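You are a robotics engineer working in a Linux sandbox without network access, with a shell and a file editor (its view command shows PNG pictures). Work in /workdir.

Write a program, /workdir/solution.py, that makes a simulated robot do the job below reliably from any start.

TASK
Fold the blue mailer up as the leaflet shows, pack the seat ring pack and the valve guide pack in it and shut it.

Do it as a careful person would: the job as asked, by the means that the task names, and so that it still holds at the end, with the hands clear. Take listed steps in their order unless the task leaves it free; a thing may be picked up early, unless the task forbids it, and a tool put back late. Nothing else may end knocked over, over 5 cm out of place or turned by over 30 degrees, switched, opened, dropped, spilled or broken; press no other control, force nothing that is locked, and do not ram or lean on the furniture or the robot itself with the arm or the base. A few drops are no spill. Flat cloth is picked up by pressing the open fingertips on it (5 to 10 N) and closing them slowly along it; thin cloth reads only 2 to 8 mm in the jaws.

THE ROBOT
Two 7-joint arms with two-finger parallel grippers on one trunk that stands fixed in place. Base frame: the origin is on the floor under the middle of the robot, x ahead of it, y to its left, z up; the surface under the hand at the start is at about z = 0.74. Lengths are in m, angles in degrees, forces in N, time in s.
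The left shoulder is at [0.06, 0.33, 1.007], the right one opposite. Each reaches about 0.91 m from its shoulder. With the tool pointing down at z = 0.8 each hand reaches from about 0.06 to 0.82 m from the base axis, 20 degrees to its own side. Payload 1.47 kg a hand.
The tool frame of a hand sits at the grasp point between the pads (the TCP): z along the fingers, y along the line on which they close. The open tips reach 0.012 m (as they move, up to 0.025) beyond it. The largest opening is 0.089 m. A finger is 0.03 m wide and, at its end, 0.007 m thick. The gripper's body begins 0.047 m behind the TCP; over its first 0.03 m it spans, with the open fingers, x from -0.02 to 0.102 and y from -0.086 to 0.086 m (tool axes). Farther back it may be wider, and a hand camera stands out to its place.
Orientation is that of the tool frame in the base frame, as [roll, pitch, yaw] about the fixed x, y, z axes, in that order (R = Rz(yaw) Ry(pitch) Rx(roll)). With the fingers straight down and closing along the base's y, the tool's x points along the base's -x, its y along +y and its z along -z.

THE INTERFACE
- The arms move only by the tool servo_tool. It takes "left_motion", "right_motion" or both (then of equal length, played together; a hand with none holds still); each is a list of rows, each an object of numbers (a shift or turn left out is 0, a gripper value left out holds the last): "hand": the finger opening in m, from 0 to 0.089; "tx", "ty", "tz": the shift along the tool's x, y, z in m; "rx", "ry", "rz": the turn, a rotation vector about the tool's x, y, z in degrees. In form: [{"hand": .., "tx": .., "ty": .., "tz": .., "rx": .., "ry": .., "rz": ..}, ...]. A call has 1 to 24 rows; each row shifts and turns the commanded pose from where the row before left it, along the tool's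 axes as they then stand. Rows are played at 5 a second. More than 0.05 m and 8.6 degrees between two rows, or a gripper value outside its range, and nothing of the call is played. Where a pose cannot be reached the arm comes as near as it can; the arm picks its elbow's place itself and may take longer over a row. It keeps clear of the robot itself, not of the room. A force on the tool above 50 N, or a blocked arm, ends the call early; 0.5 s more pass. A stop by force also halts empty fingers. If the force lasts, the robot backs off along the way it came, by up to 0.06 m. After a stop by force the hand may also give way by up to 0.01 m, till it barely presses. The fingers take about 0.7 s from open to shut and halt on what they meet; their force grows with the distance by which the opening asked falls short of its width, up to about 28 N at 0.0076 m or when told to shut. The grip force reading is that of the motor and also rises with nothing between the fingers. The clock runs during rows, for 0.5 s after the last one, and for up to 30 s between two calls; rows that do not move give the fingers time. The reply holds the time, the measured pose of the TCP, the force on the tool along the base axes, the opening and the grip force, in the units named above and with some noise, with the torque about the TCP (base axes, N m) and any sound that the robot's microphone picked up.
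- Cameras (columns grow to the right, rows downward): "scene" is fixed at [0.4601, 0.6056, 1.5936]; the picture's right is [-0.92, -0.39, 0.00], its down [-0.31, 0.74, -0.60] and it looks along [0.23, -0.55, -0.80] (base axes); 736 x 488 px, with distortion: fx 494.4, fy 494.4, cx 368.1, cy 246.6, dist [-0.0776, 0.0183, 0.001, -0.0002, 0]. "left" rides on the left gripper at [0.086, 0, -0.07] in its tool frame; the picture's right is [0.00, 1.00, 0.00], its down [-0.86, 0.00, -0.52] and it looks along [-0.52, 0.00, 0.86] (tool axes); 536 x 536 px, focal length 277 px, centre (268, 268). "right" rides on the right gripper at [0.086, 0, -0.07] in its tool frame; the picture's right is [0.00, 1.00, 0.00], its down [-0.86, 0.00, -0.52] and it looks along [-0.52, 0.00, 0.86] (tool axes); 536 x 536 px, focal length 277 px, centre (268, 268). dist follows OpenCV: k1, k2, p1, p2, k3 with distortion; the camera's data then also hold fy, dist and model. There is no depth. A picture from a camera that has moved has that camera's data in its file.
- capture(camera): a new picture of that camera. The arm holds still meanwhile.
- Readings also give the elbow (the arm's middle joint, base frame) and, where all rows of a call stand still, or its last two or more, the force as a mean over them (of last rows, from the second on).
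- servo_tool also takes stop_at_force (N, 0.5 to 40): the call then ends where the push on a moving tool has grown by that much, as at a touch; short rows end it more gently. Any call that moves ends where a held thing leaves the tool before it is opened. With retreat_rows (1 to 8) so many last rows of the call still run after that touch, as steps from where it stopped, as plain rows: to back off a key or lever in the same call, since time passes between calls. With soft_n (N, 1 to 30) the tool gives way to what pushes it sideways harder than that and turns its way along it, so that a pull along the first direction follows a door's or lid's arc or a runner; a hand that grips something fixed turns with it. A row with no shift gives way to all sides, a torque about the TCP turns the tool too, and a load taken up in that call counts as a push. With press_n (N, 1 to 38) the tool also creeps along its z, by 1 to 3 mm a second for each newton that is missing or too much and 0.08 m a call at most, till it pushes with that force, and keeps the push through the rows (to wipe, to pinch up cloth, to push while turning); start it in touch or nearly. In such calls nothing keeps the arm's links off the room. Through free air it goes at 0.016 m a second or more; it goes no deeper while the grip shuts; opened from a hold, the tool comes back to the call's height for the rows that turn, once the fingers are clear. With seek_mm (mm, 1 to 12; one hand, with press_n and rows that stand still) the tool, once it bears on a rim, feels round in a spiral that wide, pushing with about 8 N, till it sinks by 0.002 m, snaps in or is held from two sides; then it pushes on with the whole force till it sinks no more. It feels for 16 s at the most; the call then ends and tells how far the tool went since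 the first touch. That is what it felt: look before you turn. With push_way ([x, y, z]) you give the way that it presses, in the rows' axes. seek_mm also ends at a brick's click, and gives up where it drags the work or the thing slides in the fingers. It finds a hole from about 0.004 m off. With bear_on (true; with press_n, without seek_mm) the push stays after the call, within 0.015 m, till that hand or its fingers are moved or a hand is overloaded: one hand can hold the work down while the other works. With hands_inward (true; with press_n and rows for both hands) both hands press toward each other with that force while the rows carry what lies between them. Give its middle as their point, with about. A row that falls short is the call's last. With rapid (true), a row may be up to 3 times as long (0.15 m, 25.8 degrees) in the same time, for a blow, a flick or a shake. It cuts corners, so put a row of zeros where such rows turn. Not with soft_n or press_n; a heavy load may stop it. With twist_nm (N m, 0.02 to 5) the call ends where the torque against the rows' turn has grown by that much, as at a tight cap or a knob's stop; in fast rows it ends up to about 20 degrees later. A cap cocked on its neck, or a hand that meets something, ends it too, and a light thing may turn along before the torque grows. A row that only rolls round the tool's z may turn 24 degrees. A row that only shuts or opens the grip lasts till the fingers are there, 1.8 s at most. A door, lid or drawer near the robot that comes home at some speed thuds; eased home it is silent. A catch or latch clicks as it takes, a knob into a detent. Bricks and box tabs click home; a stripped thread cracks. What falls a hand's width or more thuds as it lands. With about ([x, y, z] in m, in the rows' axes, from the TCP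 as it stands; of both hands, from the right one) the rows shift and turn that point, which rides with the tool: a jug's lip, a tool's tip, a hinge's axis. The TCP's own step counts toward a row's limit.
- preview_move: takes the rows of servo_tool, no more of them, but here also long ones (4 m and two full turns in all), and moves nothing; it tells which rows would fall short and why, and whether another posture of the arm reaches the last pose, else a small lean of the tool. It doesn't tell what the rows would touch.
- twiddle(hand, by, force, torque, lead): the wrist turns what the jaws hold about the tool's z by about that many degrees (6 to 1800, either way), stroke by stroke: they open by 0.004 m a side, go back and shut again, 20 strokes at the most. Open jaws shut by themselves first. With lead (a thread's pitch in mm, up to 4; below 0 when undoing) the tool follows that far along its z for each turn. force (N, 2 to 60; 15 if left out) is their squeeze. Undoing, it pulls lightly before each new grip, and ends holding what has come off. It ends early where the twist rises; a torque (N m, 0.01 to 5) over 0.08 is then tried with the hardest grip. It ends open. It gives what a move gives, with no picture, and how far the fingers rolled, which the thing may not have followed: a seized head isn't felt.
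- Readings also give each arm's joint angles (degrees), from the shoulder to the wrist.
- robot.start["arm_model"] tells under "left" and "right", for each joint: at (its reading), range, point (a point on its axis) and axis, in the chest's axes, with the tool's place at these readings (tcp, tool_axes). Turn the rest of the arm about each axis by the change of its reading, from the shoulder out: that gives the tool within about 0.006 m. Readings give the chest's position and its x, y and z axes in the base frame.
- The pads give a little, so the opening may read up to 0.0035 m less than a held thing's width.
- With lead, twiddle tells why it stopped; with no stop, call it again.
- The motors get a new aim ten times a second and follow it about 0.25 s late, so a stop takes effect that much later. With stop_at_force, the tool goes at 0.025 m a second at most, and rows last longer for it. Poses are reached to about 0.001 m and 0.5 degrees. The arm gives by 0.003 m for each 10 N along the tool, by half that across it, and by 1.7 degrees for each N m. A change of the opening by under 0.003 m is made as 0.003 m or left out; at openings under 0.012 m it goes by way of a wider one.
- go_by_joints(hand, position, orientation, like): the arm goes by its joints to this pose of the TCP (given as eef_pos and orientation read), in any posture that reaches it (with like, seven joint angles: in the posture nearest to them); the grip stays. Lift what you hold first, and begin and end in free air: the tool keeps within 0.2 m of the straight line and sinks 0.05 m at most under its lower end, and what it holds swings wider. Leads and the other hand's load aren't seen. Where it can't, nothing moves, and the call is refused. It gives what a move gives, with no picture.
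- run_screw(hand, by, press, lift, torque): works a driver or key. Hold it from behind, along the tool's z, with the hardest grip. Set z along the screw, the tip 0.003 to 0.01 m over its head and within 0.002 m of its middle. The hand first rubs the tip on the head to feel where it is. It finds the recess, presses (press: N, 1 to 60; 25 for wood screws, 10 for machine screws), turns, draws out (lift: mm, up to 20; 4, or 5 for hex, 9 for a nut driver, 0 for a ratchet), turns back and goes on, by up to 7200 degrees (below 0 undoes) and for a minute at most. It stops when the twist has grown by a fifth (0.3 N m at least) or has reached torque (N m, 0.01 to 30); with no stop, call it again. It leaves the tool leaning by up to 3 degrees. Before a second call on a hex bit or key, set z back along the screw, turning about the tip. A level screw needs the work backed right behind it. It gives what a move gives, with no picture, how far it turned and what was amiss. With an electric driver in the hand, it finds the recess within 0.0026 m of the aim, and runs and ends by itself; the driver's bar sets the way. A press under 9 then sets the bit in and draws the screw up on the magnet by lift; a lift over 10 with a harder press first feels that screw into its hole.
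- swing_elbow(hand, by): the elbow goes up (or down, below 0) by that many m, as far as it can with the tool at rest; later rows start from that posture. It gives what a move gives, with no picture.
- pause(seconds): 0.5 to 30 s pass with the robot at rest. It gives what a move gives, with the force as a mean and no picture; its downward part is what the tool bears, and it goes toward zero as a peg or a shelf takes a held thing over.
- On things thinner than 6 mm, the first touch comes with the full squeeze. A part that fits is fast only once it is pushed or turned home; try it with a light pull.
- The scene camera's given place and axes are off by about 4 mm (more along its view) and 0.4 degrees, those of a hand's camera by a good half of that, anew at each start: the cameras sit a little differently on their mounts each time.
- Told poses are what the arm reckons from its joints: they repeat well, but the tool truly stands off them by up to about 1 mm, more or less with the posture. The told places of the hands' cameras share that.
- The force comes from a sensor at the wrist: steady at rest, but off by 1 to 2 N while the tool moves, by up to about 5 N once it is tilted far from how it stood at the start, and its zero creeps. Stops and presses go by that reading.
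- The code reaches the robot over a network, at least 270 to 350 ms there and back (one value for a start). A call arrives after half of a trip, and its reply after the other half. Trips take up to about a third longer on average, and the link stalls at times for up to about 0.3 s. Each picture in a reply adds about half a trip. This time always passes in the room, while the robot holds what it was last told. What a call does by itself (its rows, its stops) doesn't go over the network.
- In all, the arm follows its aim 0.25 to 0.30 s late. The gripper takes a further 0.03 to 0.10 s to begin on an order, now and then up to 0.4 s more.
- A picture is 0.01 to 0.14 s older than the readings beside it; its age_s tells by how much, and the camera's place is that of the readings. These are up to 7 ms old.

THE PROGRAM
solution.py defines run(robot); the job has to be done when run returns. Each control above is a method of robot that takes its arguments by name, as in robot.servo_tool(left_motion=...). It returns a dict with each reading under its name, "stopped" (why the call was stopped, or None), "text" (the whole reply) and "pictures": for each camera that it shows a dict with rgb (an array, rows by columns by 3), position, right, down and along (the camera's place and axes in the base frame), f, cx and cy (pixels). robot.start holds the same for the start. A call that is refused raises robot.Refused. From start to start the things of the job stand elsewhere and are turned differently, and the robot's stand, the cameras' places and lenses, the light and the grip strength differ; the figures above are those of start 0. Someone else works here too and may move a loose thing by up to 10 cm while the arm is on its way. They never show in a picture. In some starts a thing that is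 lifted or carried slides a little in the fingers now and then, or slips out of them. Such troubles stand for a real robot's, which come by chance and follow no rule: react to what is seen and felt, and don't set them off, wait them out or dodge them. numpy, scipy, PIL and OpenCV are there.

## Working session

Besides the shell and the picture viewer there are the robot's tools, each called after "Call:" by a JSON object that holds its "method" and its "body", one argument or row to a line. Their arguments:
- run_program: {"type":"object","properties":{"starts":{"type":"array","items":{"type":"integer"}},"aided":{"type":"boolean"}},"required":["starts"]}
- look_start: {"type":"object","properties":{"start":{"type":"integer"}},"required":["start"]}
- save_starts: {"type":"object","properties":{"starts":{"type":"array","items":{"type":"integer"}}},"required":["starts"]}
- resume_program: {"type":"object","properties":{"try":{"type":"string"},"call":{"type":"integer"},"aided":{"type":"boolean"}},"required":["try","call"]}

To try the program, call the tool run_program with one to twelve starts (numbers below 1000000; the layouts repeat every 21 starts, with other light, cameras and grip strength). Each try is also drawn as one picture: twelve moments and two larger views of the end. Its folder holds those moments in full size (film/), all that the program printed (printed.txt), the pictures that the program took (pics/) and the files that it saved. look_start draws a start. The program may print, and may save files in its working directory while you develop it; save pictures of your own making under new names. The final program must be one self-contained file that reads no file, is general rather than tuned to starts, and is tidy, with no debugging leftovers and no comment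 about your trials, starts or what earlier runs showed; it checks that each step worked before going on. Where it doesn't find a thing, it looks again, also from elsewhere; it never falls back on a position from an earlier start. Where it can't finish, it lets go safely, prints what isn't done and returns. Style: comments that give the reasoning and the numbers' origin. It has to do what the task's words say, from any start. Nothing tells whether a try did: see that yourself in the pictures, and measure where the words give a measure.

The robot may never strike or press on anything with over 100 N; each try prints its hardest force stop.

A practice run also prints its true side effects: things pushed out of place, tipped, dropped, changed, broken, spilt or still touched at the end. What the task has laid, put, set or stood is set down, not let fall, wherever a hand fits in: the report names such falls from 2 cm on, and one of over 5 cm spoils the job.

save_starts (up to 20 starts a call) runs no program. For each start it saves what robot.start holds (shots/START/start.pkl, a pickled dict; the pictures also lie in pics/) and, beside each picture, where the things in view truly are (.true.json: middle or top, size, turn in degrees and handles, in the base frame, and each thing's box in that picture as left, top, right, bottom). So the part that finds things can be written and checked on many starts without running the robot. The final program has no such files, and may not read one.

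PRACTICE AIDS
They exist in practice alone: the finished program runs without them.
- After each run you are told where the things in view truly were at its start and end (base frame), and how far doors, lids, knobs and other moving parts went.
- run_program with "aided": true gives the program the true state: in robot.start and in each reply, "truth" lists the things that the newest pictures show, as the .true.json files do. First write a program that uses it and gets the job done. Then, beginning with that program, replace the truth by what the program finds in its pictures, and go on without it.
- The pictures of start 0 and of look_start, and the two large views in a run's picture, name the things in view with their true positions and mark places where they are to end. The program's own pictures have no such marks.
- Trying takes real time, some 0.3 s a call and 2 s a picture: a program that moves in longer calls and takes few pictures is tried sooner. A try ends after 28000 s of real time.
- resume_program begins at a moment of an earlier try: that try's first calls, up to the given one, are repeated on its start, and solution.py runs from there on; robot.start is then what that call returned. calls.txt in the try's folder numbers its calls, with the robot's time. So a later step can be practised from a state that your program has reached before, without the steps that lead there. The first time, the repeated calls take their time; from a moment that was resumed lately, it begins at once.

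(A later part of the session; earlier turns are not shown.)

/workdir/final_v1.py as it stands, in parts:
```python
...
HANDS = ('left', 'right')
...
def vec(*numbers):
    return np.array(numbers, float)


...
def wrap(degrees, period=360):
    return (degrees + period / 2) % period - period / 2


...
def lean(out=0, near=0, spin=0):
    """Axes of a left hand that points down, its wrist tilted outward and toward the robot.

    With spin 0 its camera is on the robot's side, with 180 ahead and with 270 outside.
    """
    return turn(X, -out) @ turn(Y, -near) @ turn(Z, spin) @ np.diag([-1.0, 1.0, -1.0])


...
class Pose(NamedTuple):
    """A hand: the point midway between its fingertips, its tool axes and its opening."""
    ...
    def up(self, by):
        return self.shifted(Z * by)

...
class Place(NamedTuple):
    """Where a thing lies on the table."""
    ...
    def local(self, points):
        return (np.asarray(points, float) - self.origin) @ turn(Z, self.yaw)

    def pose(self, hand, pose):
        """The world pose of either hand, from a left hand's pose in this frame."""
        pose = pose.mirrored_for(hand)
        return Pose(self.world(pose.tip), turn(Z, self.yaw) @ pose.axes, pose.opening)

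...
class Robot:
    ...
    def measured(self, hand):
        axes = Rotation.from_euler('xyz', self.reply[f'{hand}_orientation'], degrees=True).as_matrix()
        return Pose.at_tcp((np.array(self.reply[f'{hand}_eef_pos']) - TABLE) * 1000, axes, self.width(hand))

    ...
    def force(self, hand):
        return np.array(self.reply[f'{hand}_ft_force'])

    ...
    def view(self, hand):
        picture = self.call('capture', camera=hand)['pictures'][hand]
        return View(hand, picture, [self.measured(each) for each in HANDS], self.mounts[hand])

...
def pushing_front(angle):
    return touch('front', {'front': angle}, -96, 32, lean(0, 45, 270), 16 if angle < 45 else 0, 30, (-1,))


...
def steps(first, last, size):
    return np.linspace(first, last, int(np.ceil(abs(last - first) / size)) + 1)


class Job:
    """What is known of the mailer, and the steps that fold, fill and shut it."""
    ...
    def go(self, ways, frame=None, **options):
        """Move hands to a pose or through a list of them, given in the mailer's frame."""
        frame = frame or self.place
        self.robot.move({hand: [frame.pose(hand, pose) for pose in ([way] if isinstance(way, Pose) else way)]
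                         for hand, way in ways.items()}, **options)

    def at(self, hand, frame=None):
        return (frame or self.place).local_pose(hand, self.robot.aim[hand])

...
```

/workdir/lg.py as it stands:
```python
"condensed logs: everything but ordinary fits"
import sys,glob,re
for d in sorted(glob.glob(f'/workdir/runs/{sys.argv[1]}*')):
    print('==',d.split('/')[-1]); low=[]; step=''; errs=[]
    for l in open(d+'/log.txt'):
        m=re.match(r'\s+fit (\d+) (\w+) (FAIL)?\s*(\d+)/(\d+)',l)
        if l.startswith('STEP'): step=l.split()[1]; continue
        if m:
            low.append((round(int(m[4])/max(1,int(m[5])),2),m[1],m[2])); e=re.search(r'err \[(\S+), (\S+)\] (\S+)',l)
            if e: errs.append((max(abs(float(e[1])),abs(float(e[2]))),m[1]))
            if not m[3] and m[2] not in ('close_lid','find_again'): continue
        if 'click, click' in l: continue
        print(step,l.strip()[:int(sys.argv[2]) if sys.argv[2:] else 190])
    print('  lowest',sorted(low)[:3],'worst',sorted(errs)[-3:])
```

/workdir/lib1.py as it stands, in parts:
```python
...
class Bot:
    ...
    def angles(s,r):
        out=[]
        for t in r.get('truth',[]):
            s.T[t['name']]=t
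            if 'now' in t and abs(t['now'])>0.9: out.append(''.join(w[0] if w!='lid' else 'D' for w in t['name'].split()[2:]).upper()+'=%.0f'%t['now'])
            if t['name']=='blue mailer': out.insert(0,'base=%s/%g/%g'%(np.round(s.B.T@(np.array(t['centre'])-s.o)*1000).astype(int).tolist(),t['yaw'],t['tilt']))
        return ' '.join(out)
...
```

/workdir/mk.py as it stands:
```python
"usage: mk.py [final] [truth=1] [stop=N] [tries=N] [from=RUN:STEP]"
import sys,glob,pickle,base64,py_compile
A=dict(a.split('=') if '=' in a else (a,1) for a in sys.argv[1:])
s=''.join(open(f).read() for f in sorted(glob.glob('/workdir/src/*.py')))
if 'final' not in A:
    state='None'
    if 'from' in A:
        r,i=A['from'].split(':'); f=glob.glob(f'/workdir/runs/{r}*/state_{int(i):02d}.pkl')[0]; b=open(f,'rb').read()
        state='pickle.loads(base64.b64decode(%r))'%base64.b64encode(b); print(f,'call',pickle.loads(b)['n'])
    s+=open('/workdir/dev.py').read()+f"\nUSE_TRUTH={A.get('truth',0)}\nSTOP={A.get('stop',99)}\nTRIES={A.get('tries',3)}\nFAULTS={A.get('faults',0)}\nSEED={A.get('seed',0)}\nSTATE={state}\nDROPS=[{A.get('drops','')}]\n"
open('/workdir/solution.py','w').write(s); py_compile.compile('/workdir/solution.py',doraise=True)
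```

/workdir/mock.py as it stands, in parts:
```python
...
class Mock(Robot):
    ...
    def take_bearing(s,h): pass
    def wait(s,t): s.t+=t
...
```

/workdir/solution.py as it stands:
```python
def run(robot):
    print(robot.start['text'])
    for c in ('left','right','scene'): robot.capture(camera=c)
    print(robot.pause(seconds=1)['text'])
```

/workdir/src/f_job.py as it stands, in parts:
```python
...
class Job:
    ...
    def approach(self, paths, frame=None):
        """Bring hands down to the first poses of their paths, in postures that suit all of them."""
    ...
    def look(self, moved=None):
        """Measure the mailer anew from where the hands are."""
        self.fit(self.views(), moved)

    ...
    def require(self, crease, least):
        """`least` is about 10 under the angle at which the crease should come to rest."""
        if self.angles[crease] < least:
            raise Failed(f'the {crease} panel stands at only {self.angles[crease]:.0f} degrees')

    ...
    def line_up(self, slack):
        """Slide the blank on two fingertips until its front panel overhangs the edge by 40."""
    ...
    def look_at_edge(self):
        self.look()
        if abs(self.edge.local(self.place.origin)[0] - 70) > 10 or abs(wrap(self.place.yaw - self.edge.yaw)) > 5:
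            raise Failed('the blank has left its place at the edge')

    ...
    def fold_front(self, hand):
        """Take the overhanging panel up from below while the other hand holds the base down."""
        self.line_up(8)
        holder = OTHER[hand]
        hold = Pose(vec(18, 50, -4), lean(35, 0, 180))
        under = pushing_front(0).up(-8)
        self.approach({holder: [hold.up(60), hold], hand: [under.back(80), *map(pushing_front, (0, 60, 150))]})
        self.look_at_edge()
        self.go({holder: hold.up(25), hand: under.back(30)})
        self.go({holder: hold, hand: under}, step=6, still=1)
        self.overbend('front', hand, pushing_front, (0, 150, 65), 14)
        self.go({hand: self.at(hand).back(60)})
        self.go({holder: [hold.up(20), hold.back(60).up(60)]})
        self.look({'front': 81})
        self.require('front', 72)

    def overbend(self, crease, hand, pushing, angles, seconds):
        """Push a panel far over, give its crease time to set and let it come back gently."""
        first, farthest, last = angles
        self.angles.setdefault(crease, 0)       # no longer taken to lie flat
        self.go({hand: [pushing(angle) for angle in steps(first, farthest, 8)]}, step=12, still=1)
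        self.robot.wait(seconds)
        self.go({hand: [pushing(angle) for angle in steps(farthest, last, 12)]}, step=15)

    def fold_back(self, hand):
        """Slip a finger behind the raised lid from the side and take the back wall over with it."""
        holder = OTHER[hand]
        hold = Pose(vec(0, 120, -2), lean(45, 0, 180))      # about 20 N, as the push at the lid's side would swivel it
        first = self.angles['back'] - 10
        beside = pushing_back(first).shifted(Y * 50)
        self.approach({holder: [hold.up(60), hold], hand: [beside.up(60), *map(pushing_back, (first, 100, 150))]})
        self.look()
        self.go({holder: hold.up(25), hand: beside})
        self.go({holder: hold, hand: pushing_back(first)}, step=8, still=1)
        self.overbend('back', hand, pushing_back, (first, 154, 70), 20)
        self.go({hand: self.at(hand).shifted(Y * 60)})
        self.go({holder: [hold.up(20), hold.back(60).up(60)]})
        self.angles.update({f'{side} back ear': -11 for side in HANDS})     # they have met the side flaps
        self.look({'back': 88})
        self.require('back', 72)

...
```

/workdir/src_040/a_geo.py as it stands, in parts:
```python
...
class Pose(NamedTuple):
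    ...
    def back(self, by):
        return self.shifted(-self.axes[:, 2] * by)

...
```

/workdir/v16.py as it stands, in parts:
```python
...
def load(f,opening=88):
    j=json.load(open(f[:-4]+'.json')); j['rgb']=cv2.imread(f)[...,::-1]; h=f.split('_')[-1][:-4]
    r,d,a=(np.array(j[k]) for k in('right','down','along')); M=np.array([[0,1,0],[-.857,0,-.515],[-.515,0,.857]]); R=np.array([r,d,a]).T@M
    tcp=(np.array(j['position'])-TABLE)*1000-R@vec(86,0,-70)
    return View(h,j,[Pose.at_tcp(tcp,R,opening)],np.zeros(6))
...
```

```bash
cd /workdir; ls runs/048_start109/pics runs/047_start109/pics; python3 - <<'EOF'
import glob,cv2,numpy as np
f=sorted(glob.glob('/workdir/runs/048_start109/pics/*.png'))[-3:]
print(f)
ims=[cv2.imread(x) for x in f]
ims=[cv2.resize(i,(int(i.shape[1]*700/i.shape[0]),700),interpolation=cv2.INTER_CUBIC) for i in ims]
top=np.hstack(ims[:2]); s=cv2.imread(f[2])[120:400,230:630]; s=cv2.resize(s,(top.shape[1],int(280*top.shape[1]/400)),interpolation=cv2.INTER_CUBIC)
cv2.imwrite('/workdir/pics/a.png',np.vstack([top,s]))
EOF
```

```text
runs/047_start109/pics:
132_left.json
132_left.png
133_right.json
133_right.png
134_scene.json
134_scene.png
136_left.json
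136_left.png
137_right.json
137_right.png
138_scene.json
138_scene.png
140_left.json
140_left.png
141_right.json
141_right.png
142_scene.json
142_scene.png
144_left.json
144_left.png
145_right.json
145_right.png
146_scene.json
146_scene.png
148_left.json
148_left.png
149_right.json
149_right.png
150_scene.json
150_scene.png
152_left.json
152_left.png
153_right.json
153_right.png
154_scene.json
154_scene.png

runs/048_start109/pics:
117_left.json
117_left.png
118_right.json
118_right.png
119_scene.json
119_scene.png
['/workdir/runs/048_start109/pics/117_left.png', '/workdir/runs/048_start109/pics/118_right.png', '/workdir/runs/048_start109/pics/119_scene.png']
```

View /workdir/pics/a.png

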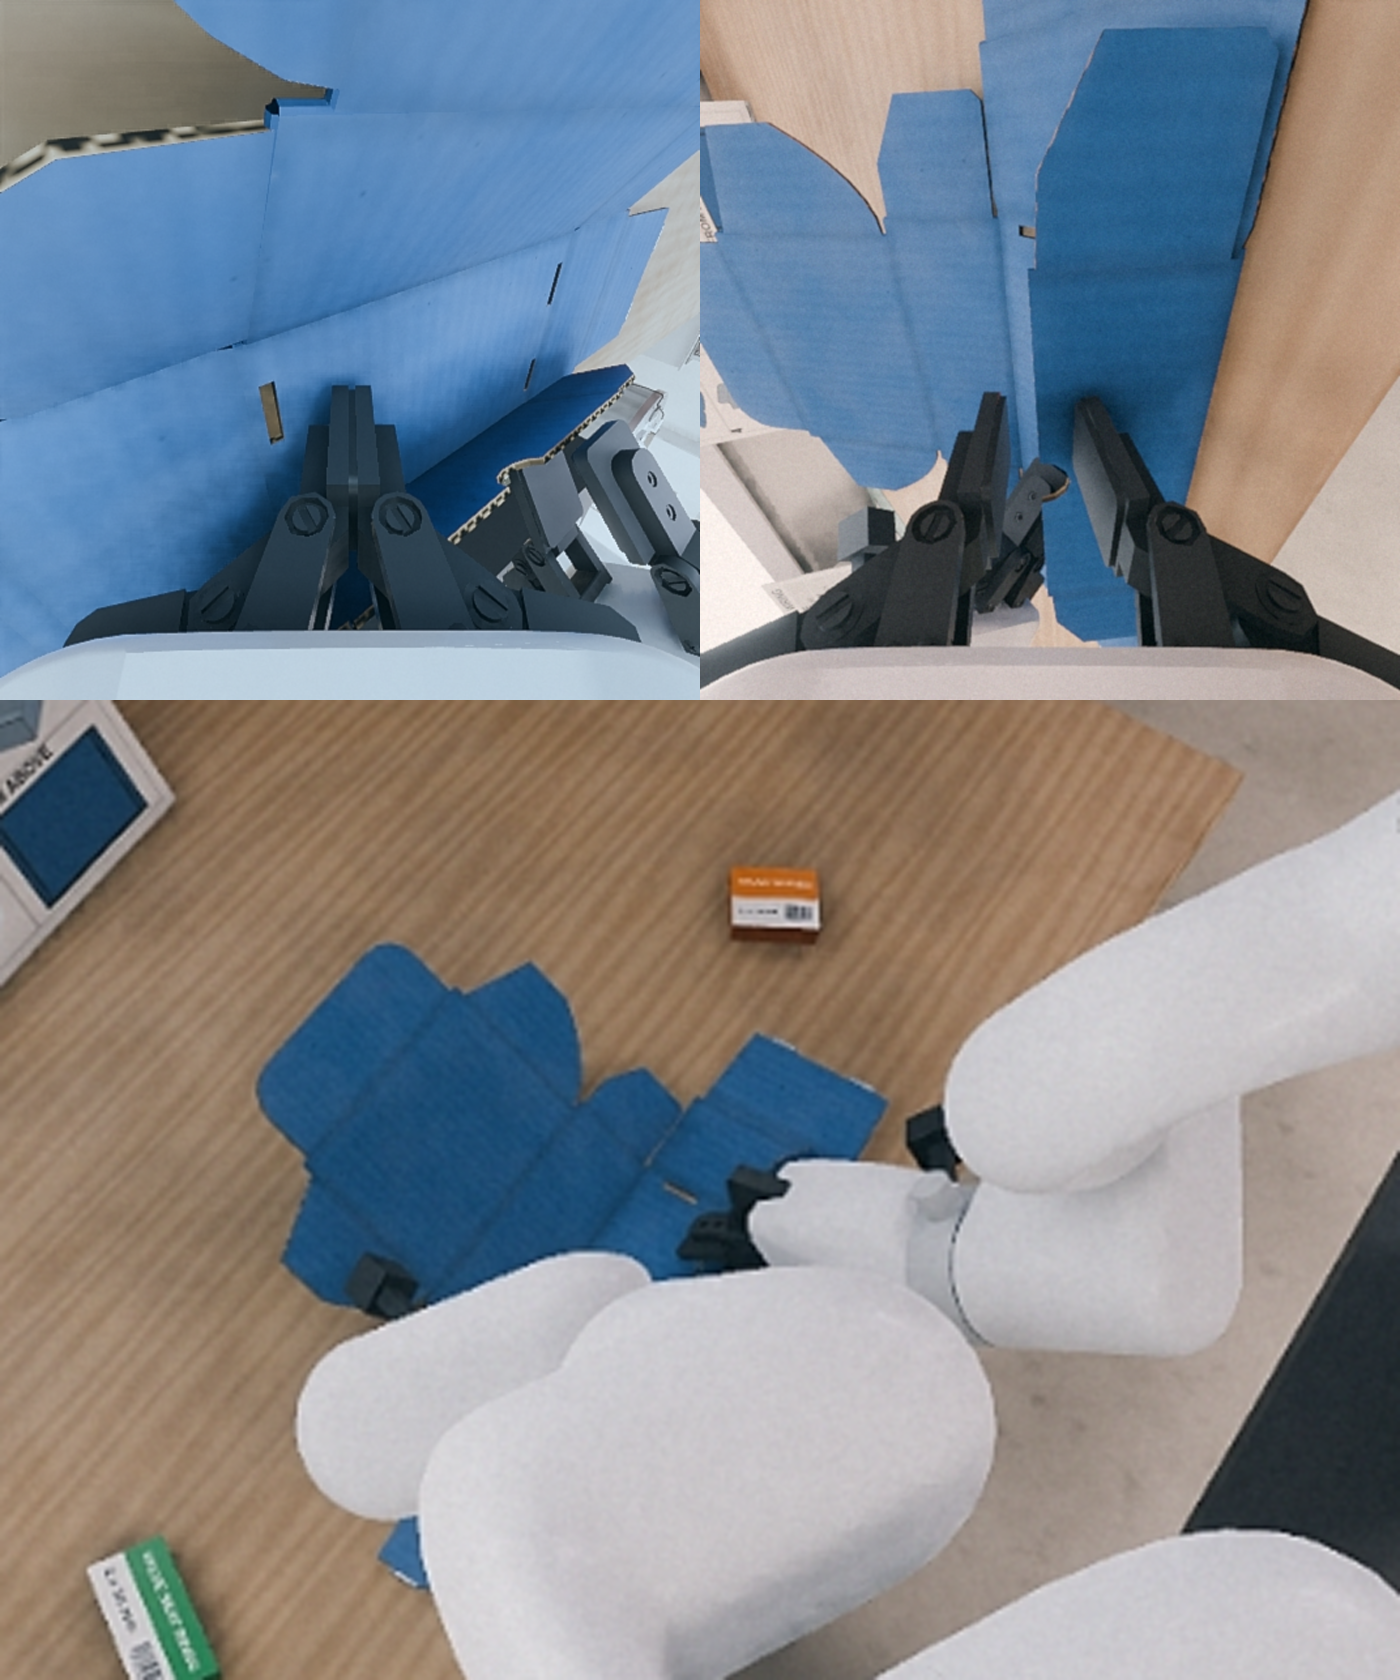

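```bash
cd /workdir; cat > probe.py <<'EOF'

def run(robot):
    st=robot.start
    if 'arm_model' not in st: st['arm_model']=ARM_MODEL
    job=Job(robot); r=job.robot
    job.place=Place(457.7,-3.1,2.0)
    def truth():
        T={t['name'][12:]:t for t in r.reply.get('truth',[])}
        t=T.get(''); return T, t and Place(t['centre'][0]*1000,t['centre'][1]*1000,wrap(t['yaw']+90))
    def show(tag):
        T,p=truth()
        print(tag,*[(h[0],job.place.local(r.measured(h).tip).round(1).tolist(),r.force(h).tolist()) for h in HANDS],p and (job.place.local(p.origin)[:2].round(1).tolist(),round(wrap(p.yaw-job.place.yaw))),T.get('',{}).get('tilt'),{k:round(t['now']) for k,t in T.items() if 'front' in k})
    r.view('right'); show('start'); p0=truth()[1]
    r.aim['right']=job.place.pose('right',pushing_front(0).up(-8))
    first=0
    for name,hold,far,size in EXP:
        if first:
            r.view('right'); r.view('left'); p=truth()[1] or p
            job.place=Place(p.x+457.7-p0.x,p.y-3.1-p0.y,p.yaw+2-p0.yaw)
            job.go({'left':hold.up(25),'right':pushing_front(60)})
            job.go({'left':hold},step=6,still=1)
        try:
            job.go({'right':[pushing_front(a) for a in steps(first,far,size)]},step=12,still=1); res='ok'
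        except Stopped as s: res=str(s)[:32]
        r.view('right'); show(name+' '+res)
        first=60
        job.go({'right':[pushing_front(a) for a in steps(125,60,12)]},step=15)
        job.go({'left':job.at('left').up(30)})
H=lambda u=18,v=50,z=-4,out=35:Pose(vec(u,v,z),lean(out,0,180))
EXP=[('asis',H(),150,8),('asis',H(),150,8),('slow',H(),150,4),('asis',H(),150,8),('light',H(z=-2),150,8),('u28',H(u=28),150,8),('asis',H(),150,8),('out25',H(out=25),150,8),('v40',H(v=40),150,8),('asis',H(),150,8)]
EOF
cat > mkp.py <<'EOF'
import pickle
S=pickle.load(open('/workdir/runs/046_start109/state_01.pkl','rb'))
open('/workdir/solution.py','w').write(open('/workdir/final_v1.py').read()+open('/workdir/probe.py').read()+'\nARM_MODEL=%r\n'%S['arm_model'])
EOF
python3 mkp.py
```

```text
(no output)
```

Call:
{"method": "resume_program", "body": {
  "try": "045_start109",
  "call": 88,
  "aided": true
}}

```text
start 109: the program ran to its end; ended at 292 s after 78 calls; force stops 5, the hardest at 50 N; side effects: none; picture: runs/049_start109/film.png
truly, at the start (base frame, m): blue mailer middle [0.573, 0.007, 0.741], turned -64.0 degrees; seat ring pack middle [0.566, 0.3, 0.748], turned 155.0 degrees; blue mailer inside top [0.577, 0.009, 0.743], turned -64.0 degrees; valve guide pack middle [0.576, -0.297, 0.748], turned -145.0 degrees; blue mailer right front ear middle [0.547, -0.12, 0.741], turned to -0.0 degrees (shut 90.0, open 0.0); blue mailer left inner wall middle [0.494, 0.165, 0.741], turned to 0.0 degrees (shut 90.0, open 0.0); blue mailer front wall middle [0.5, -0.029, 0.741], turned to 0.0 degrees (shut 90.0, open 0.0); blue mailer left back ear middle [0.599, 0.135, 0.741], turned to 0.0 degrees (shut 90.0, open 0.0); blue mailer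 left lid wing middle [0.676, 0.163, 0.741], turned to 0.0 degrees (shut 90.0, open 0.0); blue mailer left wall top middle [0.508, 0.137, 0.741], turned to 0.0 degrees (shut 90.0, open 0.0); blue mailer left outer wall middle [0.523, 0.108, 0.741], turned to -0.0 degrees (shut 90.0, open 0.0); blue mailer right outer wall middle [0.623, -0.093, 0.741], turned to -0.0 degrees (shut 90.0, open 0.0); blue mailer right wall top middle [0.637, -0.122, 0.741], turned to 0.0 degrees (shut 90.0, open 0.0); blue mailer right inner wall middle [0.652, -0.151, 0.741], turned to 0.0 degrees (shut 90.0, open 0.0); blue mailer left front ear middle [0.455, 0.064, 0.741], turned to -0.0 degrees (shut 90.0, open 0.0); blue mailer lid middle [0.718, 0.079, 0.741], turned to -0.0 degrees (shut 90.0, open 0.0)
truly, at the end (base frame, m): blue mailer middle [0.524, -0.015, 0.742], turned -76.0 degrees; seat ring pack middle [0.566, 0.3, 0.748], turned 155.0 degrees; blue mailer inside top [0.528, -0.014, 0.743], turned -76.0 degrees; valve guide pack middle [0.576, -0.297, 0.748], turned -145.0 degrees; blue mailer front wall middle [0.469, -0.029, 0.77], turned to 81.8 degrees (shut 90.0, open 0.0); blue mailer left outer wall middle [0.497, 0.094, 0.742], turned to 0.3 degrees (shut 90.0, open 0.0); blue mailer left front ear middle [0.444, 0.071, 0.769], turned to -0.8 degrees (shut 90.0, open 0.0); blue mailer left back ear middle [0.572, 0.103, 0.757], turned to 0.2 degrees (shut 90.0, open 0.0); blue mailer right front ear middle [0.494, -0.129, 0.769], turned to -0.8 degrees (shut 90.0, open 0.0); blue mailer left wall top middle [0.489, 0.125, 0.742], turned to 0.0 degrees (shut 90.0, open 0.0); blue mailer back wall middle [0.599, 0.003, 0.758], turned to 33.9 degrees (shut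 90.0, open 0.0); blue mailer left inner wall middle [0.481, 0.156, 0.742], turned to -0.1 degrees (shut 90.0, open 0.0); blue mailer left lid wing middle [0.641, 0.11, 0.803], turned to 0.6 degrees (shut 90.0, open 0.0); blue mailer right outer wall middle [0.551, -0.125, 0.742], turned to 0.2 degrees (shut 90.0, open 0.0); blue mailer lid middle [0.663, 0.019, 0.802], turned to -0.2 degrees (shut 90.0, open 0.0); blue mailer right wall top middle [0.559, -0.156, 0.742], turned to -0.1 degrees (shut 90.0, open 0.0)
truly, parts that move: blue mailer right front ear turns from 90 (shut) to 0 (open) degrees: -0 at the start, -8.6 to 0.1 on the way, -0.8 at the end; blue mailer left inner wall turns from 90 (shut) to 0 (open) degrees: 0 at the start, -0.1 to 0 on the way, -0.1 at the end; blue mailer front wall turns from 90 (shut) to 0 (open) degrees: 0 at the start, 0 to 139.1 on the way, 81.8 at the end; blue mailer left back ear turns from 90 (shut) to 0 (open) degrees: 0 at the start, 0 to 0.2 on the way, 0.2 at the end; blue mailer left lid wing turns from 90 (shut) to 0 (open) degrees: 0 at the start, 0 to 0.6 on the way, 0.6 at the end; blue mailer left wall top turns from 90 (shut) to 0 (open) degrees: 0 at the start, 0 to 0.3 on the way, 0 at the end; blue mailer left outer wall turns from 90 (shut) to 0 (open) degrees: -0 at the start, -0 to 0.4 on the way, 0.3 at the end; blue mailer right outer wall turns from 90 (shut) to 0 (open) degrees: -0 at the start, -0 to 0.7 on the way, 0.2 at the end
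start ('l', [20.0, 49.0, 4.9], [-5.0, 3.3, 18.5]) ('r', [-82.9, -32.0, -8.5], [-0.8, 0.3, 2.4]) ([0.3, -0.9], 0) 0 {'front wall': 0, 'right front ear': 0, 'left front ear': 0}
asis ok ('l', [22.0, 47.6, 4.9], [-0.6, 0.1, 15.5]) ('r', [-5.6, -29.7, 40.5], [-5.8, 0.5, 4.9]) ([4.2, -3.0], 2) 0 {'front wall': 138, 'left front ear': -6, 'right front ear': -6}
asis ok ('l', [20.3, 48.8, 4.6], [-9.2, 4.5, 35.6]) ('r', [-6.7, -32.1, 39.0], [-6.2, -0.5, 5.0]) ([4.1, -3.2], 0) 0 {'front wall': 139, 'left front ear': -8, 'right front ear': -8}
slow ok ('l', [19.7, 49.3, 4.4], [-9.2, 4.2, 35.6]) ('r', [-6.3, -31.2, 38.7], [-5.1, -0.8, 4.5]) ([4.1, -3.2], 0) 0 {'front wall': 139, 'left front ear': -8, 'right front ear': -8}
asis ok ('l', [20.1, 49.5, 4.5], [-8.9, 4.6, 35.6]) ('r', [-5.7, -31.1, 39.3], [-6.0, -0.8, 4.8]) ([4.1, -2.3], 0) 0 {'front wall': 139, 'left front ear': -9, 'right front ear': -9}
light stopped in row 14 (left hand): t ('l', [21.5, 50.0, 6.3], [0.2, 1.5, 4.7]) ('r', [-6.6, -30.7, 43.4], [-0.8, 0.5, 2.7]) ([8.0, -3.6], 1) 0 {'front wall': 131, 'left front ear': -1, 'right front ear': -1}
u28 ok ('l', [30.2, 48.9, 4.6], [-2.2, 1.9, 19.3]) ('r', [-5.5, -32.0, 37.9], [-6.0, -1.1, 4.8]) ([5.0, -3.4], 2) 0 {'front wall': 139, 'left front ear': -8, 'right front ear': -8}
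asis stopped in row 14 (left hand): t ('l', [20.7, 49.5, 6.1], [-0.4, 0.6, 3.3]) ('r', [-3.9, -31.4, 40.3], [-0.3, 0.1, 2.8]) ([10.9, -3.5], 1) 0 {'front wall': 133, 'left front ear': -1, 'right front ear': -1}
out25 stopped in row 14 (left hand): t ('l', [19.5, 49.2, 5.7], [1.0, -0.1, 1.0]) ('r', [-7.4, -32.1, 44.1], [-0.5, 0.5, 2.4]) ([9.8, -3.7], 1) 0 {'front wall': 128, 'left front ear': -1, 'right front ear': -1}
v40 stopped in row 14 (left hand): t ('l', [20.8, 38.3, 6.3], [0.3, -0.1, 2.9]) ('r', [-7.9, -32.4, 43.7], [-0.7, 0.2, 2.8]) ([7.6, -4.4], 1) 0 {'front wall': 131, 'left front ear': -1, 'right front ear': -1}
asis stopped in row 14 (left hand): t ('l', [21.8, 49.2, 6.3], [0.2, 0.0, 2.0]) ('r', [-4.2, -31.6, 42.2], [-0.4, 0.2, 2.6]) ([11.8, -3.4], 2) 0 {'front wall': 130, 'left front ear': -1, 'right front ear': -1}
```

```bash
cd /workdir; cat > probe.py <<'EOF'

def run(robot):
    st=robot.start
    if 'arm_model' not in st: st['arm_model']=ARM_MODEL
    job=Job(robot); r=job.robot
    job.place=Place(457.7,-3.1,2.0)
    def truth():
        T={t['name'][12:]:t for t in r.reply.get('truth',[])}
        t=T.get(''); return T, t and Place(t['centre'][0]*1000,t['centre'][1]*1000,wrap(t['yaw']+90))
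    def show(tag):
        T,p=truth()
        print(tag,r.force('left').tolist(),r.force('right').tolist(),p and (job.place.local(p.origin)[:2].round(1).tolist(),round(wrap(p.yaw-job.place.yaw))),[round(t['now']) for k,t in sorted(T.items()) if 'front' in k])
    r.view('right'); p=p0=truth()[1]
    r.aim['right']=job.place.pose('right',pushing_front(0).up(-8))
    job.go({'right':[pushing_front(a) for a in steps(0,100,8)]},step=12,still=1)
    job.go({'right':[pushing_front(a) for a in steps(100,40,12)]},step=15)
    job.go({'left':job.at('left').up(30)},still=2); r.take_bearing('left')
    for name,path in EXP:
        r.view('right'); r.view('left'); p=truth()[1] or p
        job.place=Place(p.x+457.7-p0.x,p.y-3.1-p0.y,p.yaw+2-p0.yaw)
        hold=Pose(vec(18,50,-4),lean(35,0,180))
        job.go({'left':hold.up(25),'right':pushing_front(45)})
        job.go({'left':hold},step=6,still=1)
        try:
            job.go({'right':[pushing_front(a) for a in path]},step=12,still=1); res='ok'
        except Stopped as s: res=str(s)[:32]
        r.view('right'); show(name+' '+res)
        job.go({'right':[pushing_front(a) for a in steps(125,50,12)]},step=15)
        job.go({'left':job.at('left').up(30)})
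F=('fast',steps(45,150,8)); S=('slow',[*steps(45,126,8),*steps(128,150,2)]); M=('mid',[*steps(45,126,8),*steps(130,150,4)])
EXP=[S,F,S,M,S,F,S,M,S,F,S,M,S,F]
EOF
python3 mkp.py
```

```text
(no output)
```

Call:
{"method": "resume_program", "body": {
  "try": "045_start109",
  "call": 88,
  "aided": true
}}

```text
start 109: the program ran to its end; ended at 370 s after 122 calls; force stops 3, the hardest at 50 N; side effects: none; picture: runs/050_start109/film.png
truly, at the start (base frame, m): blue mailer middle [0.573, 0.007, 0.741], turned -64.0 degrees; seat ring pack middle [0.566, 0.3, 0.748], turned 155.0 degrees; blue mailer inside top [0.577, 0.009, 0.743], turned -64.0 degrees; valve guide pack middle [0.576, -0.297, 0.748], turned -145.0 degrees; blue mailer right front ear middle [0.547, -0.12, 0.741], turned to -0.0 degrees (shut 90.0, open 0.0); blue mailer left inner wall middle [0.494, 0.165, 0.741], turned to 0.0 degrees (shut 90.0, open 0.0); blue mailer front wall middle [0.5, -0.029, 0.741], turned to 0.0 degrees (shut 90.0, open 0.0); blue mailer left back ear middle [0.599, 0.135, 0.741], turned to 0.0 degrees (shut 90.0, open 0.0); blue mailer left lid wing middle [0.676, 0.163, 0.741], turned to 0.0 degrees (shut 90.0, open 0.0); blue mailer left wall top middle [0.508, 0.137, 0.741], turned to 0.0 degrees (shut 90.0, open 0.0); blue mailer left outer wall middle [0.523, 0.108, 0.741], turned to -0.0 degrees (shut 90.0, open 0.0); blue mailer right outer wall middle [0.623, -0.093, 0.741], turned to -0.0 degrees (shut 90.0, open 0.0); blue mailer right wall top middle [0.637, -0.122, 0.741], turned to 0.0 degrees (shut 90.0, open 0.0); blue mailer right inner wall middle [0.652, -0.151, 0.741], turned to 0.0 degrees (shut 90.0,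 open 0.0); blue mailer left front ear middle [0.455, 0.064, 0.741], turned to -0.0 degrees (shut 90.0, open 0.0); blue mailer lid middle [0.718, 0.079, 0.741], turned to -0.0 degrees (shut 90.0, open 0.0)
truly, at the end (base frame, m): blue mailer middle [0.542, -0.015, 0.742], turned -65.0 degrees; seat ring pack middle [0.566, 0.3, 0.748], turned 155.0 degrees; blue mailer inside top [0.546, -0.014, 0.743], turned -65.0 degrees; valve guide pack middle [0.576, -0.297, 0.748], turned -145.0 degrees; blue mailer front wall middle [0.491, -0.04, 0.77], turned to 82.0 degrees (shut 90.0, open 0.0); blue mailer left outer wall middle [0.494, 0.086, 0.742], turned to 0.1 degrees (shut 90.0, open 0.0); blue mailer left back ear middle [0.566, 0.11, 0.757], turned to 0.2 degrees (shut 90.0, open 0.0); blue mailer left front ear middle [0.447, 0.053, 0.769], turned to -0.8 degrees (shut 90.0, open 0.0); blue mailer right front ear middle [0.535, -0.133, 0.769], turned to -0.8 degrees (shut 90.0, open 0.0); blue mailer left wall top middle [0.48, 0.116, 0.742], turned to 0.1 degrees (shut 90.0, open 0.0); blue mailer back wall middle [0.612, 0.018, 0.758], turned to 33.8 degrees (shut 90.0, open 0.0); blue mailer left inner wall middle [0.467, 0.144, 0.742], turned to -0.1 degrees (shut 90.0, open 0.0); blue mailer left lid wing middle [0.632, 0.13, 0.802], turned to 0.5 degrees (shut 90.0, open 0.0); blue mailer right outer wall middle [0.59, -0.117, 0.742], turned to 0.4 degrees (shut 90.0, open 0.0); blue mailer lid middle [0.672, 0.046, 0.802], turned to -0.1 degrees (shut 90.0, open 0.0); blue mailer right wall top middle [0.604, -0.146, 0.742], turned to -0.2 degrees (shut 90.0, open 0.0)
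truly, parts that move: blue mailer right front ear turns from 90 (shut) to 0 (open) degrees: -0 at the start, -7.6 to 0.1 on the way, -0.8 at the end; blue mailer left inner wall turns from 90 (shut) to 0 (open) degrees: 0 at the start, -0.1 to 0 on the way, -0.1 at the end; blue mailer front wall turns from 90 (shut) to 0 (open) degrees: 0 at the start, 0 to 138.5 on the way, 82 at the end; blue mailer left back ear turns from 90 (shut) to 0 (open) degrees: 0 at the start, 0 to 0.2 on the way, 0.2 at the end; blue mailer left lid wing turns from 90 (shut) to 0 (open) degrees: 0 at the start, 0 to 0.6 on the way, 0.5 at the end; blue mailer left wall top turns from 90 (shut) to 0 (open) degrees: 0 at the start, 0 to 0.3 on the way, 0.1 at the end; blue mailer left outer wall turns from 90 (shut) to 0 (open) degrees: -0 at the start, -0 to 0.5 on the way, 0.1 at the end; blue mailer right outer wall turns from 90 (shut) to 0 (open) degrees: -0 at the start, -0 to 0.7 on the way, 0.4 at the end
slow stopped in row 24 (left hand): t [0.3, 0.5, 2.7] [-1.1, 0.8, 2.7] ([7.1, -3.4], 1) [132, -1, -1]
fast stopped in row 16 (left hand): t [0.3, 0.8, 3.2] [-0.8, 1.2, 2.9] ([6.1, -2.4], 2) [131, -1, -1]
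slow ok [-2.9, 1.7, 18.3] [-5.0, -1.6, 4.3] ([5.0, -2.5], 1) [138, -8, -8]
mid ok [-2.4, 0.8, 18.0] [-4.9, -1.0, 4.0] ([5.1, -1.6], 1) [138, -8, -8]
slow ok [-3.6, 2.0, 18.5] [-4.4, -0.6, 4.4] ([6.2, -0.9], 1) [138, -6, -6]
fast stopped in row 16 (left hand): t [-0.2, -0.1, 3.2] [-0.7, 0.6, 2.6] ([7.8, -3.3], 2) [134, -1, -1]
slow ok [-2.1, 1.6, 17.2] [-4.5, -0.6, 4.2] ([6.5, -4.4], 2) [138, -6, -6]
mid ok [-3.1, 1.5, 18.9] [-4.0, -0.7, 4.0] ([6.6, -3.6], 2) [137, -5, -5]
slow ok [-4.0, 2.8, 19.9] [-4.9, -1.4, 4.8] ([5.5, -3.6], 1) [138, -7, -7]
fast ok [-3.8, 1.7, 18.4] [-4.4, -1.6, 4.2] ([6.7, -3.0], 1) [137, -5, -5]
slow ok [-3.5, 1.7, 18.5] [-4.6, -1.4, 4.4] ([5.3, -3.8], 2) [138, -7, -7]
mid ok [-2.9, 1.7, 18.7] [-4.6, -0.8, 4.3] ([5.2, -4.0], 2) [138, -6, -6]
slow ok [-3.9, 1.4, 19.2] [-4.4, -1.1, 4.5] ([4.5, -2.9], 1) [138, -6, -6]
fast ok [-4.2, 1.9, 19.0] [-4.4, -1.6, 4.3] ([4.5, -3.0], 1) [138, -6, -6]
```

```bash
cd /workdir; python3 - <<'EOF'
s=open('probe.py').read()
s=s.replace("""steps(0,100,8)]},step=12,still=1)
    job.go({'right':[pushing_front(a) for a in steps(100,40,12)]},step=15)""","""steps(0,138,8)]},step=12,still=1)
    r.view('right'); show('first'); r.wait(20); r.view('right'); show('waited')
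    job.go({'right':[pushing_front(a) for a in steps(138,40,12)]},step=15); r.wait(3); r.view('right'); show('rest')""")
s=s[:s.index("F=('fast'")]+"EXP=[(str(a),steps(45,a,8)) for a in (134,138,138,138,138,138,138,142,142,142,142,142,146,146,146)]\n"
open('probe.py','w').write(s)
EOF
python3 mkp.py
```

```text
(no output)
```

Call:
{"method": "resume_program", "body": {
  "try": "045_start109",
  "call": 88,
  "aided": true
}}

```text
start 109: the program ran to its end; ended at 385 s after 129 calls; force stops 2, the hardest at 50 N; side effects: none; picture: runs/051_start109/film.png
truly, at the start (base frame, m): blue mailer middle [0.573, 0.007, 0.741], turned -64.0 degrees; seat ring pack middle [0.566, 0.3, 0.748], turned 155.0 degrees; blue mailer inside top [0.577, 0.009, 0.743], turned -64.0 degrees; valve guide pack middle [0.576, -0.297, 0.748], turned -145.0 degrees; blue mailer right front ear middle [0.547, -0.12, 0.741], turned to -0.0 degrees (shut 90.0, open 0.0); blue mailer left inner wall middle [0.494, 0.165, 0.741], turned to 0.0 degrees (shut 90.0, open 0.0); blue mailer front wall middle [0.5, -0.029, 0.741], turned to 0.0 degrees (shut 90.0, open 0.0); blue mailer left back ear middle [0.599, 0.135, 0.741], turned to 0.0 degrees (shut 90.0, open 0.0); blue mailer left lid wing middle [0.676, 0.163, 0.741], turned to 0.0 degrees (shut 90.0, open 0.0); blue mailer left wall top middle [0.508, 0.137, 0.741], turned to 0.0 degrees (shut 90.0, open 0.0); blue mailer left outer wall middle [0.523, 0.108, 0.741], turned to -0.0 degrees (shut 90.0, open 0.0); blue mailer right outer wall middle [0.623, -0.093, 0.741], turned to -0.0 degrees (shut 90.0, open 0.0); blue mailer right wall top middle [0.637, -0.122, 0.741], turned to 0.0 degrees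 (shut 90.0, open 0.0); blue mailer right inner wall middle [0.652, -0.151, 0.741], turned to 0.0 degrees (shut 90.0, open 0.0); blue mailer left front ear middle [0.455, 0.064, 0.741], turned to -0.0 degrees (shut 90.0, open 0.0); blue mailer lid middle [0.718, 0.079, 0.741], turned to -0.0 degrees (shut 90.0, open 0.0)
truly, at the end (base frame, m): blue mailer middle [0.492, -0.013, 0.742], turned -80.0 degrees; seat ring pack middle [0.566, 0.3, 0.748], turned 155.0 degrees; blue mailer inside top [0.496, -0.012, 0.743], turned -80.0 degrees; valve guide pack middle [0.576, -0.297, 0.748], turned -145.0 degrees; blue mailer front wall middle [0.436, -0.022, 0.77], turned to 81.5 degrees (shut 90.0, open 0.0); blue mailer left outer wall middle [0.474, 0.098, 0.742], turned to 0.1 degrees (shut 90.0, open 0.0); blue mailer left back ear middle [0.55, 0.101, 0.757], turned to 0.2 degrees (shut 90.0, open 0.0); blue mailer left front ear middle [0.419, 0.079, 0.769], turned to -1.0 degrees (shut 90.0, open 0.0); blue mailer right front ear middle [0.453, -0.124, 0.769], turned to -1.0 degrees (shut 90.0, open 0.0); blue mailer left wall top middle [0.468, 0.13, 0.742], turned to 0.2 degrees (shut 90.0, open 0.0); blue mailer back wall middle [0.568, 0.0, 0.758], turned to 33.8 degrees (shut 90.0, open 0.0); blue mailer left inner wall middle [0.463, 0.161, 0.742], turned to -0.0 degrees (shut 90.0, open 0.0); blue mailer left lid wing middle [0.618, 0.103, 0.802], turned to 0.5 degrees (shut 90.0, open 0.0); blue mailer right outer wall middle [0.511, -0.124, 0.742], turned to 0.2 degrees (shut 90.0, open 0.0); blue mailer lid middle [0.634, 0.011, 0.802], turned to -0.0 degrees (shut 90.0, open 0.0); blue mailer right wall top middle [0.516, -0.156, 0.742], turned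 to 0.0 degrees (shut 90.0, open 0.0)
truly, parts that move: blue mailer right front ear turns from 90 (shut) to 0 (open) degrees: -0 at the start, -6.2 to 0.1 on the way, -1 at the end; blue mailer left inner wall turns from 90 (shut) to 0 (open) degrees: 0 at the start, 0 to 0 on the way, -0 at the end; blue mailer front wall turns from 90 (shut) to 0 (open) degrees: 0 at the start, 0 to 137.9 on the way, 81.5 at the end; blue mailer left back ear turns from 90 (shut) to 0 (open) degrees: 0 at the start, 0 to 0.2 on the way, 0.2 at the end; blue mailer left lid wing turns from 90 (shut) to 0 (open) degrees: 0 at the start, 0 to 0.6 on the way, 0.5 at the end; blue mailer left wall top turns from 90 (shut) to 0 (open) degrees: 0 at the start, 0 to 0.3 on the way, 0.2 at the end; blue mailer left outer wall turns from 90 (shut) to 0 (open) degrees: -0 at the start, -0 to 0.2 on the way, 0.1 at the end; blue mailer right outer wall turns from 90 (shut) to 0 (open) degrees: -0 at the start, -0 to 0.7 on the way, 0.2 at the end
first [-0.9, 0.0, 15.5] [-1.6, 2.2, 3.0] ([4.2, -3.0], 2) [131, 0, 0]
waited [-0.1, -0.4, 15.3] [-1.3, 1.5, 2.8] ([4.2, -3.0], 2) [131, 0, 0]
rest [-0.3, -0.4, 15.3] [0.2, 0.8, 0.7] ([4.2, -3.0], 2) [63, 0, 0]
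134 ok [-4.0, 2.2, 16.8] [-1.5, 1.0, 2.4] ([2.2, -1.1], 0) [132, 0, 0]
138 ok [-3.3, 1.6, 17.0] [-2.8, 0.4, 3.7] ([2.2, -2.1], 0) [135, -1, -1]
138 ok [-4.0, 1.8, 16.6] [-3.0, 0.7, 3.5] ([1.2, -2.0], 0) [136, -2, -2]
138 ok [-4.2, 1.4, 17.3] [-2.4, 0.3, 2.8] ([1.2, -1.0], 0) [135, -2, -2]
138 ok [-4.5, 1.5, 17.7] [-2.8, 0.3, 3.9] ([1.1, -2.0], 0) [136, -2, -2]
138 ok [-4.7, 2.5, 18.0] [-2.7, 0.0, 3.9] ([1.1, -2.0], 0) [136, -2, -2]
138 ok [-4.7, 1.3, 18.2] [-2.4, 0.9, 4.0] ([1.1, -2.0], 0) [135, -2, -2]
142 ok [-3.3, 2.0, 17.3] [-4.4, -1.1, 4.7] ([1.1, -2.0], 1) [137, -5, -5]
142 ok [-2.7, 1.2, 17.7] [-3.2, -0.3, 4.0] ([3.1, -2.2], 0) [136, -4, -4]
142 ok [-4.3, 2.3, 18.5] [-3.7, -0.5, 4.2] ([2.2, -1.1], 0) [137, -4, -4]
142 ok [-4.1, 1.7, 18.0] [-4.3, -0.3, 4.3] ([2.1, -2.1], 1) [137, -4, -4]
142 ok [-4.9, 2.4, 18.6] [-3.8, -0.7, 4.5] ([2.2, -1.2], 0) [136, -4, -4]
146 ok [-2.2, 0.8, 17.1] [-4.6, -1.0, 4.6] ([4.0, -2.4], 0) [138, -6, -6]
146 stopped in row 15 (left hand): t [-0.4, 0.0, 4.2] [-0.6, 1.5, 2.7] ([4.0, -2.4], 1) [134, -1, -1]
146 stopped in row 15 (left hand): t [0.3, -0.2, 3.2] [-0.6, 0.7, 2.8] ([6.0, -2.8], 1) [132, -1, -1]
```

```bash
cd /workdir; cp -r src src_045; python3 - <<'EOF'
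f='src/f_job.py'; s=open(f).read()
old=s[s.index('        """Take the overhanging panel up from below'):s.index("    def overbend(")]
new='''        """Take the overhanging panel up from below while the other hand holds the base down."""
        if self.angles.get('front', 0) > 75:        # bent far enough before a try was cut short
            return
        self.line_up(8)
        holder = OTHER[hand]
        hold = Pose(vec(18, 50, -4), lean(35, 0, 180))
        under = pushing_front(0).up(-8)
        self.approach({holder: [hold.up(60), hold], hand: [under.back(80), *map(pushing_front, (0, 60, 140))]})
        self.look_at_edge()
        self.go({holder: hold.up(25), hand: under.back(30)})
        self.go({holder: hold, hand: under}, step=6, still=1)
        # The wall lags about 5 behind the finger. At 135 its ears meet the side flaps, and forcing it on jolts the base.
        self.overbend('front', hand, pushing_front, (0, 140, 65), 20)
        self.go({hand: self.at(hand).back(60)})
        self.go({holder: [hold.up(20), hold.back(60).up(60)]})
        self.look({'front': 80})
        self.require('front', 70)

'''
s=s.replace(old,new)
s=s.replace('''        # The wall lags about 5 behind the finger. At 135 its ears meet the side flaps, and forcing it on jolts the base.
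''','''        # The wall lags about 5 behind the finger. At 135 its ears meet the side flaps, and
        # forcing it on from there jolts the holding hand.
''')
s=s.replace('''take the back wall over with it."""
        holder''','''take the back wall over with it."""
        if self.angles['back'] > 83:                # bent far enough before a try was cut short
            return
        holder''')
open(f,'w').write(s)
EOF
diff src_045/f_job.py src/f_job.py; python3 lg.py 040 2>/dev/null | grep -i "fold_back\|fold_front" | head -30
```

```text
256a257,258
>         if self.angles.get('front', 0) > 75:        # bent far enough before a try was cut short
>             return
261c263
<         self.approach({holder: [hold.up(60), hold], hand: [under.back(80), *map(pushing_front, (0, 60, 150))]})
---
>         self.approach({holder: [hold.up(60), hold], hand: [under.back(80), *map(pushing_front, (0, 60, 140))]})
265c267,269
<         self.overbend('front', hand, pushing_front, (0, 150, 65), 14)
---
>         # The wall lags about 5 behind the finger. At 135 its ears meet the side flaps, and
>         # forcing it on from there jolts the holding hand.
>         self.overbend('front', hand, pushing_front, (0, 140, 65), 20)
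268,269c272,273
<         self.look({'front': 81})
<         self.require('front', 72)
---
>         self.look({'front': 80})
>         self.require('front', 70)
280a285,286
>         if self.angles['back'] > 83:                # bent far enough before a try was cut short
>             return
  lowest [(0.82, '55', 'lift_back'), (0.87, '335', 'hold_tuck'), (0.87, '73', 'fold_front')] worst [(1.3, '387'), (1.4, '189'), (2.3, '9')]
3 fit 116 fold_front FAIL 235/368 err [0.4, 0.5] -0.2 back=35
  lowest [(0.39, '101', 'line_up'), (0.64, '116', 'fold_front'), (0.78, '92', 'find_again')] worst [(1.5, '61'), (1.6, '71'), (4.0, '101')]
  lowest [(0.82, '79', 'lift_back'), (0.83, '97', 'fold_front'), (0.86, '140', 'fold_ear')] worst [(1.6, '400'), (1.7, '411'), (2.5, '140')]
  lowest [(0.81, '356', 'hold_tuck'), (0.82, '55', 'lift_back'), (0.86, '73', 'fold_front')] worst [(1.1, '387'), (1.2, '129'), (1.8, '376')]
  lowest [(0.81, '353', 'hold_tuck'), (0.82, '61', 'lift_back'), (0.85, '79', 'fold_front')] worst [(1.3, '286'), (1.6, '430'), (1.7, '342')]
  lowest [(0.78, '61', 'lift_back'), (0.86, '32', 'line_up'), (0.87, '79', 'fold_front')] worst [(1.4, '96'), (1.7, '418'), (1.8, '160')]
  lowest [(0.83, '55', 'lift_back'), (0.84, '73', 'fold_front'), (0.87, '368', 'hold_tuck')] worst [(1.8, '388'), (2.0, '217'), (2.4, '399')]
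  lowest [(0.84, '55', 'lift_back'), (0.87, '73', 'fold_front'), (0.9, '243', 'fold_side')] worst [(1.9, '326'), (1.9, '446'), (2.0, '350')]
  lowest [(0.82, '61', 'lift_back'), (0.86, '79', 'fold_front'), (0.87, '249', 'fold_side')] worst [(1.2, '71'), (1.4, '213'), (1.6, '9')]
```

View /workdir/runs/045_start101/film.png

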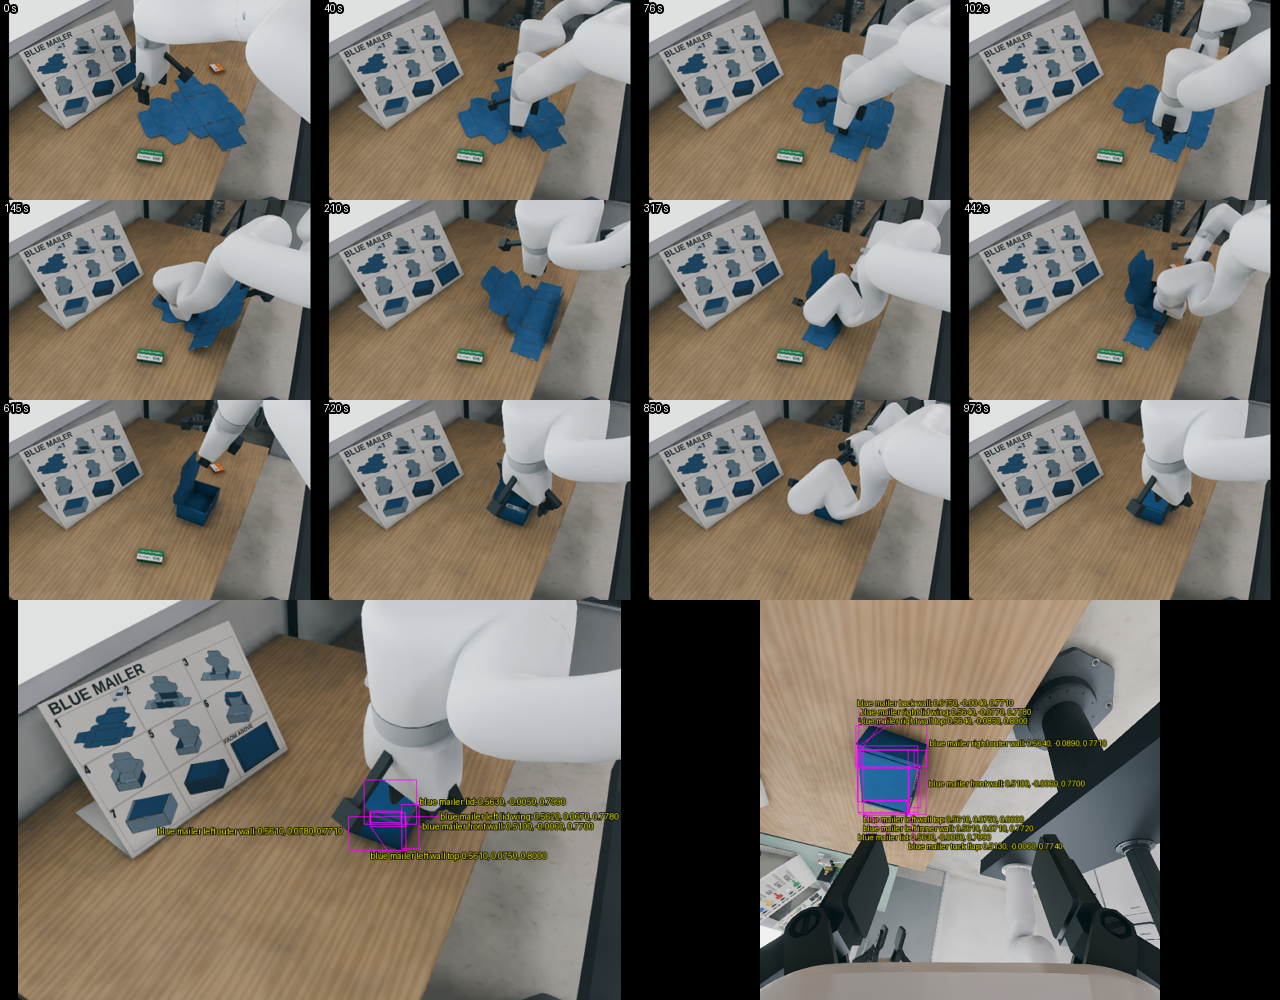

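```bash
cd /workdir; python3 mk.py final; cp solution.py final_v2.py; awk 'length>120' solution.py | wc -l; grep -n -i "truth\|open(\|pickle\|log(" solution.py | grep -v "np.log\|log(R" ; diff final_v1.py final_v2.py | wc -l
```

```text
0
22
```

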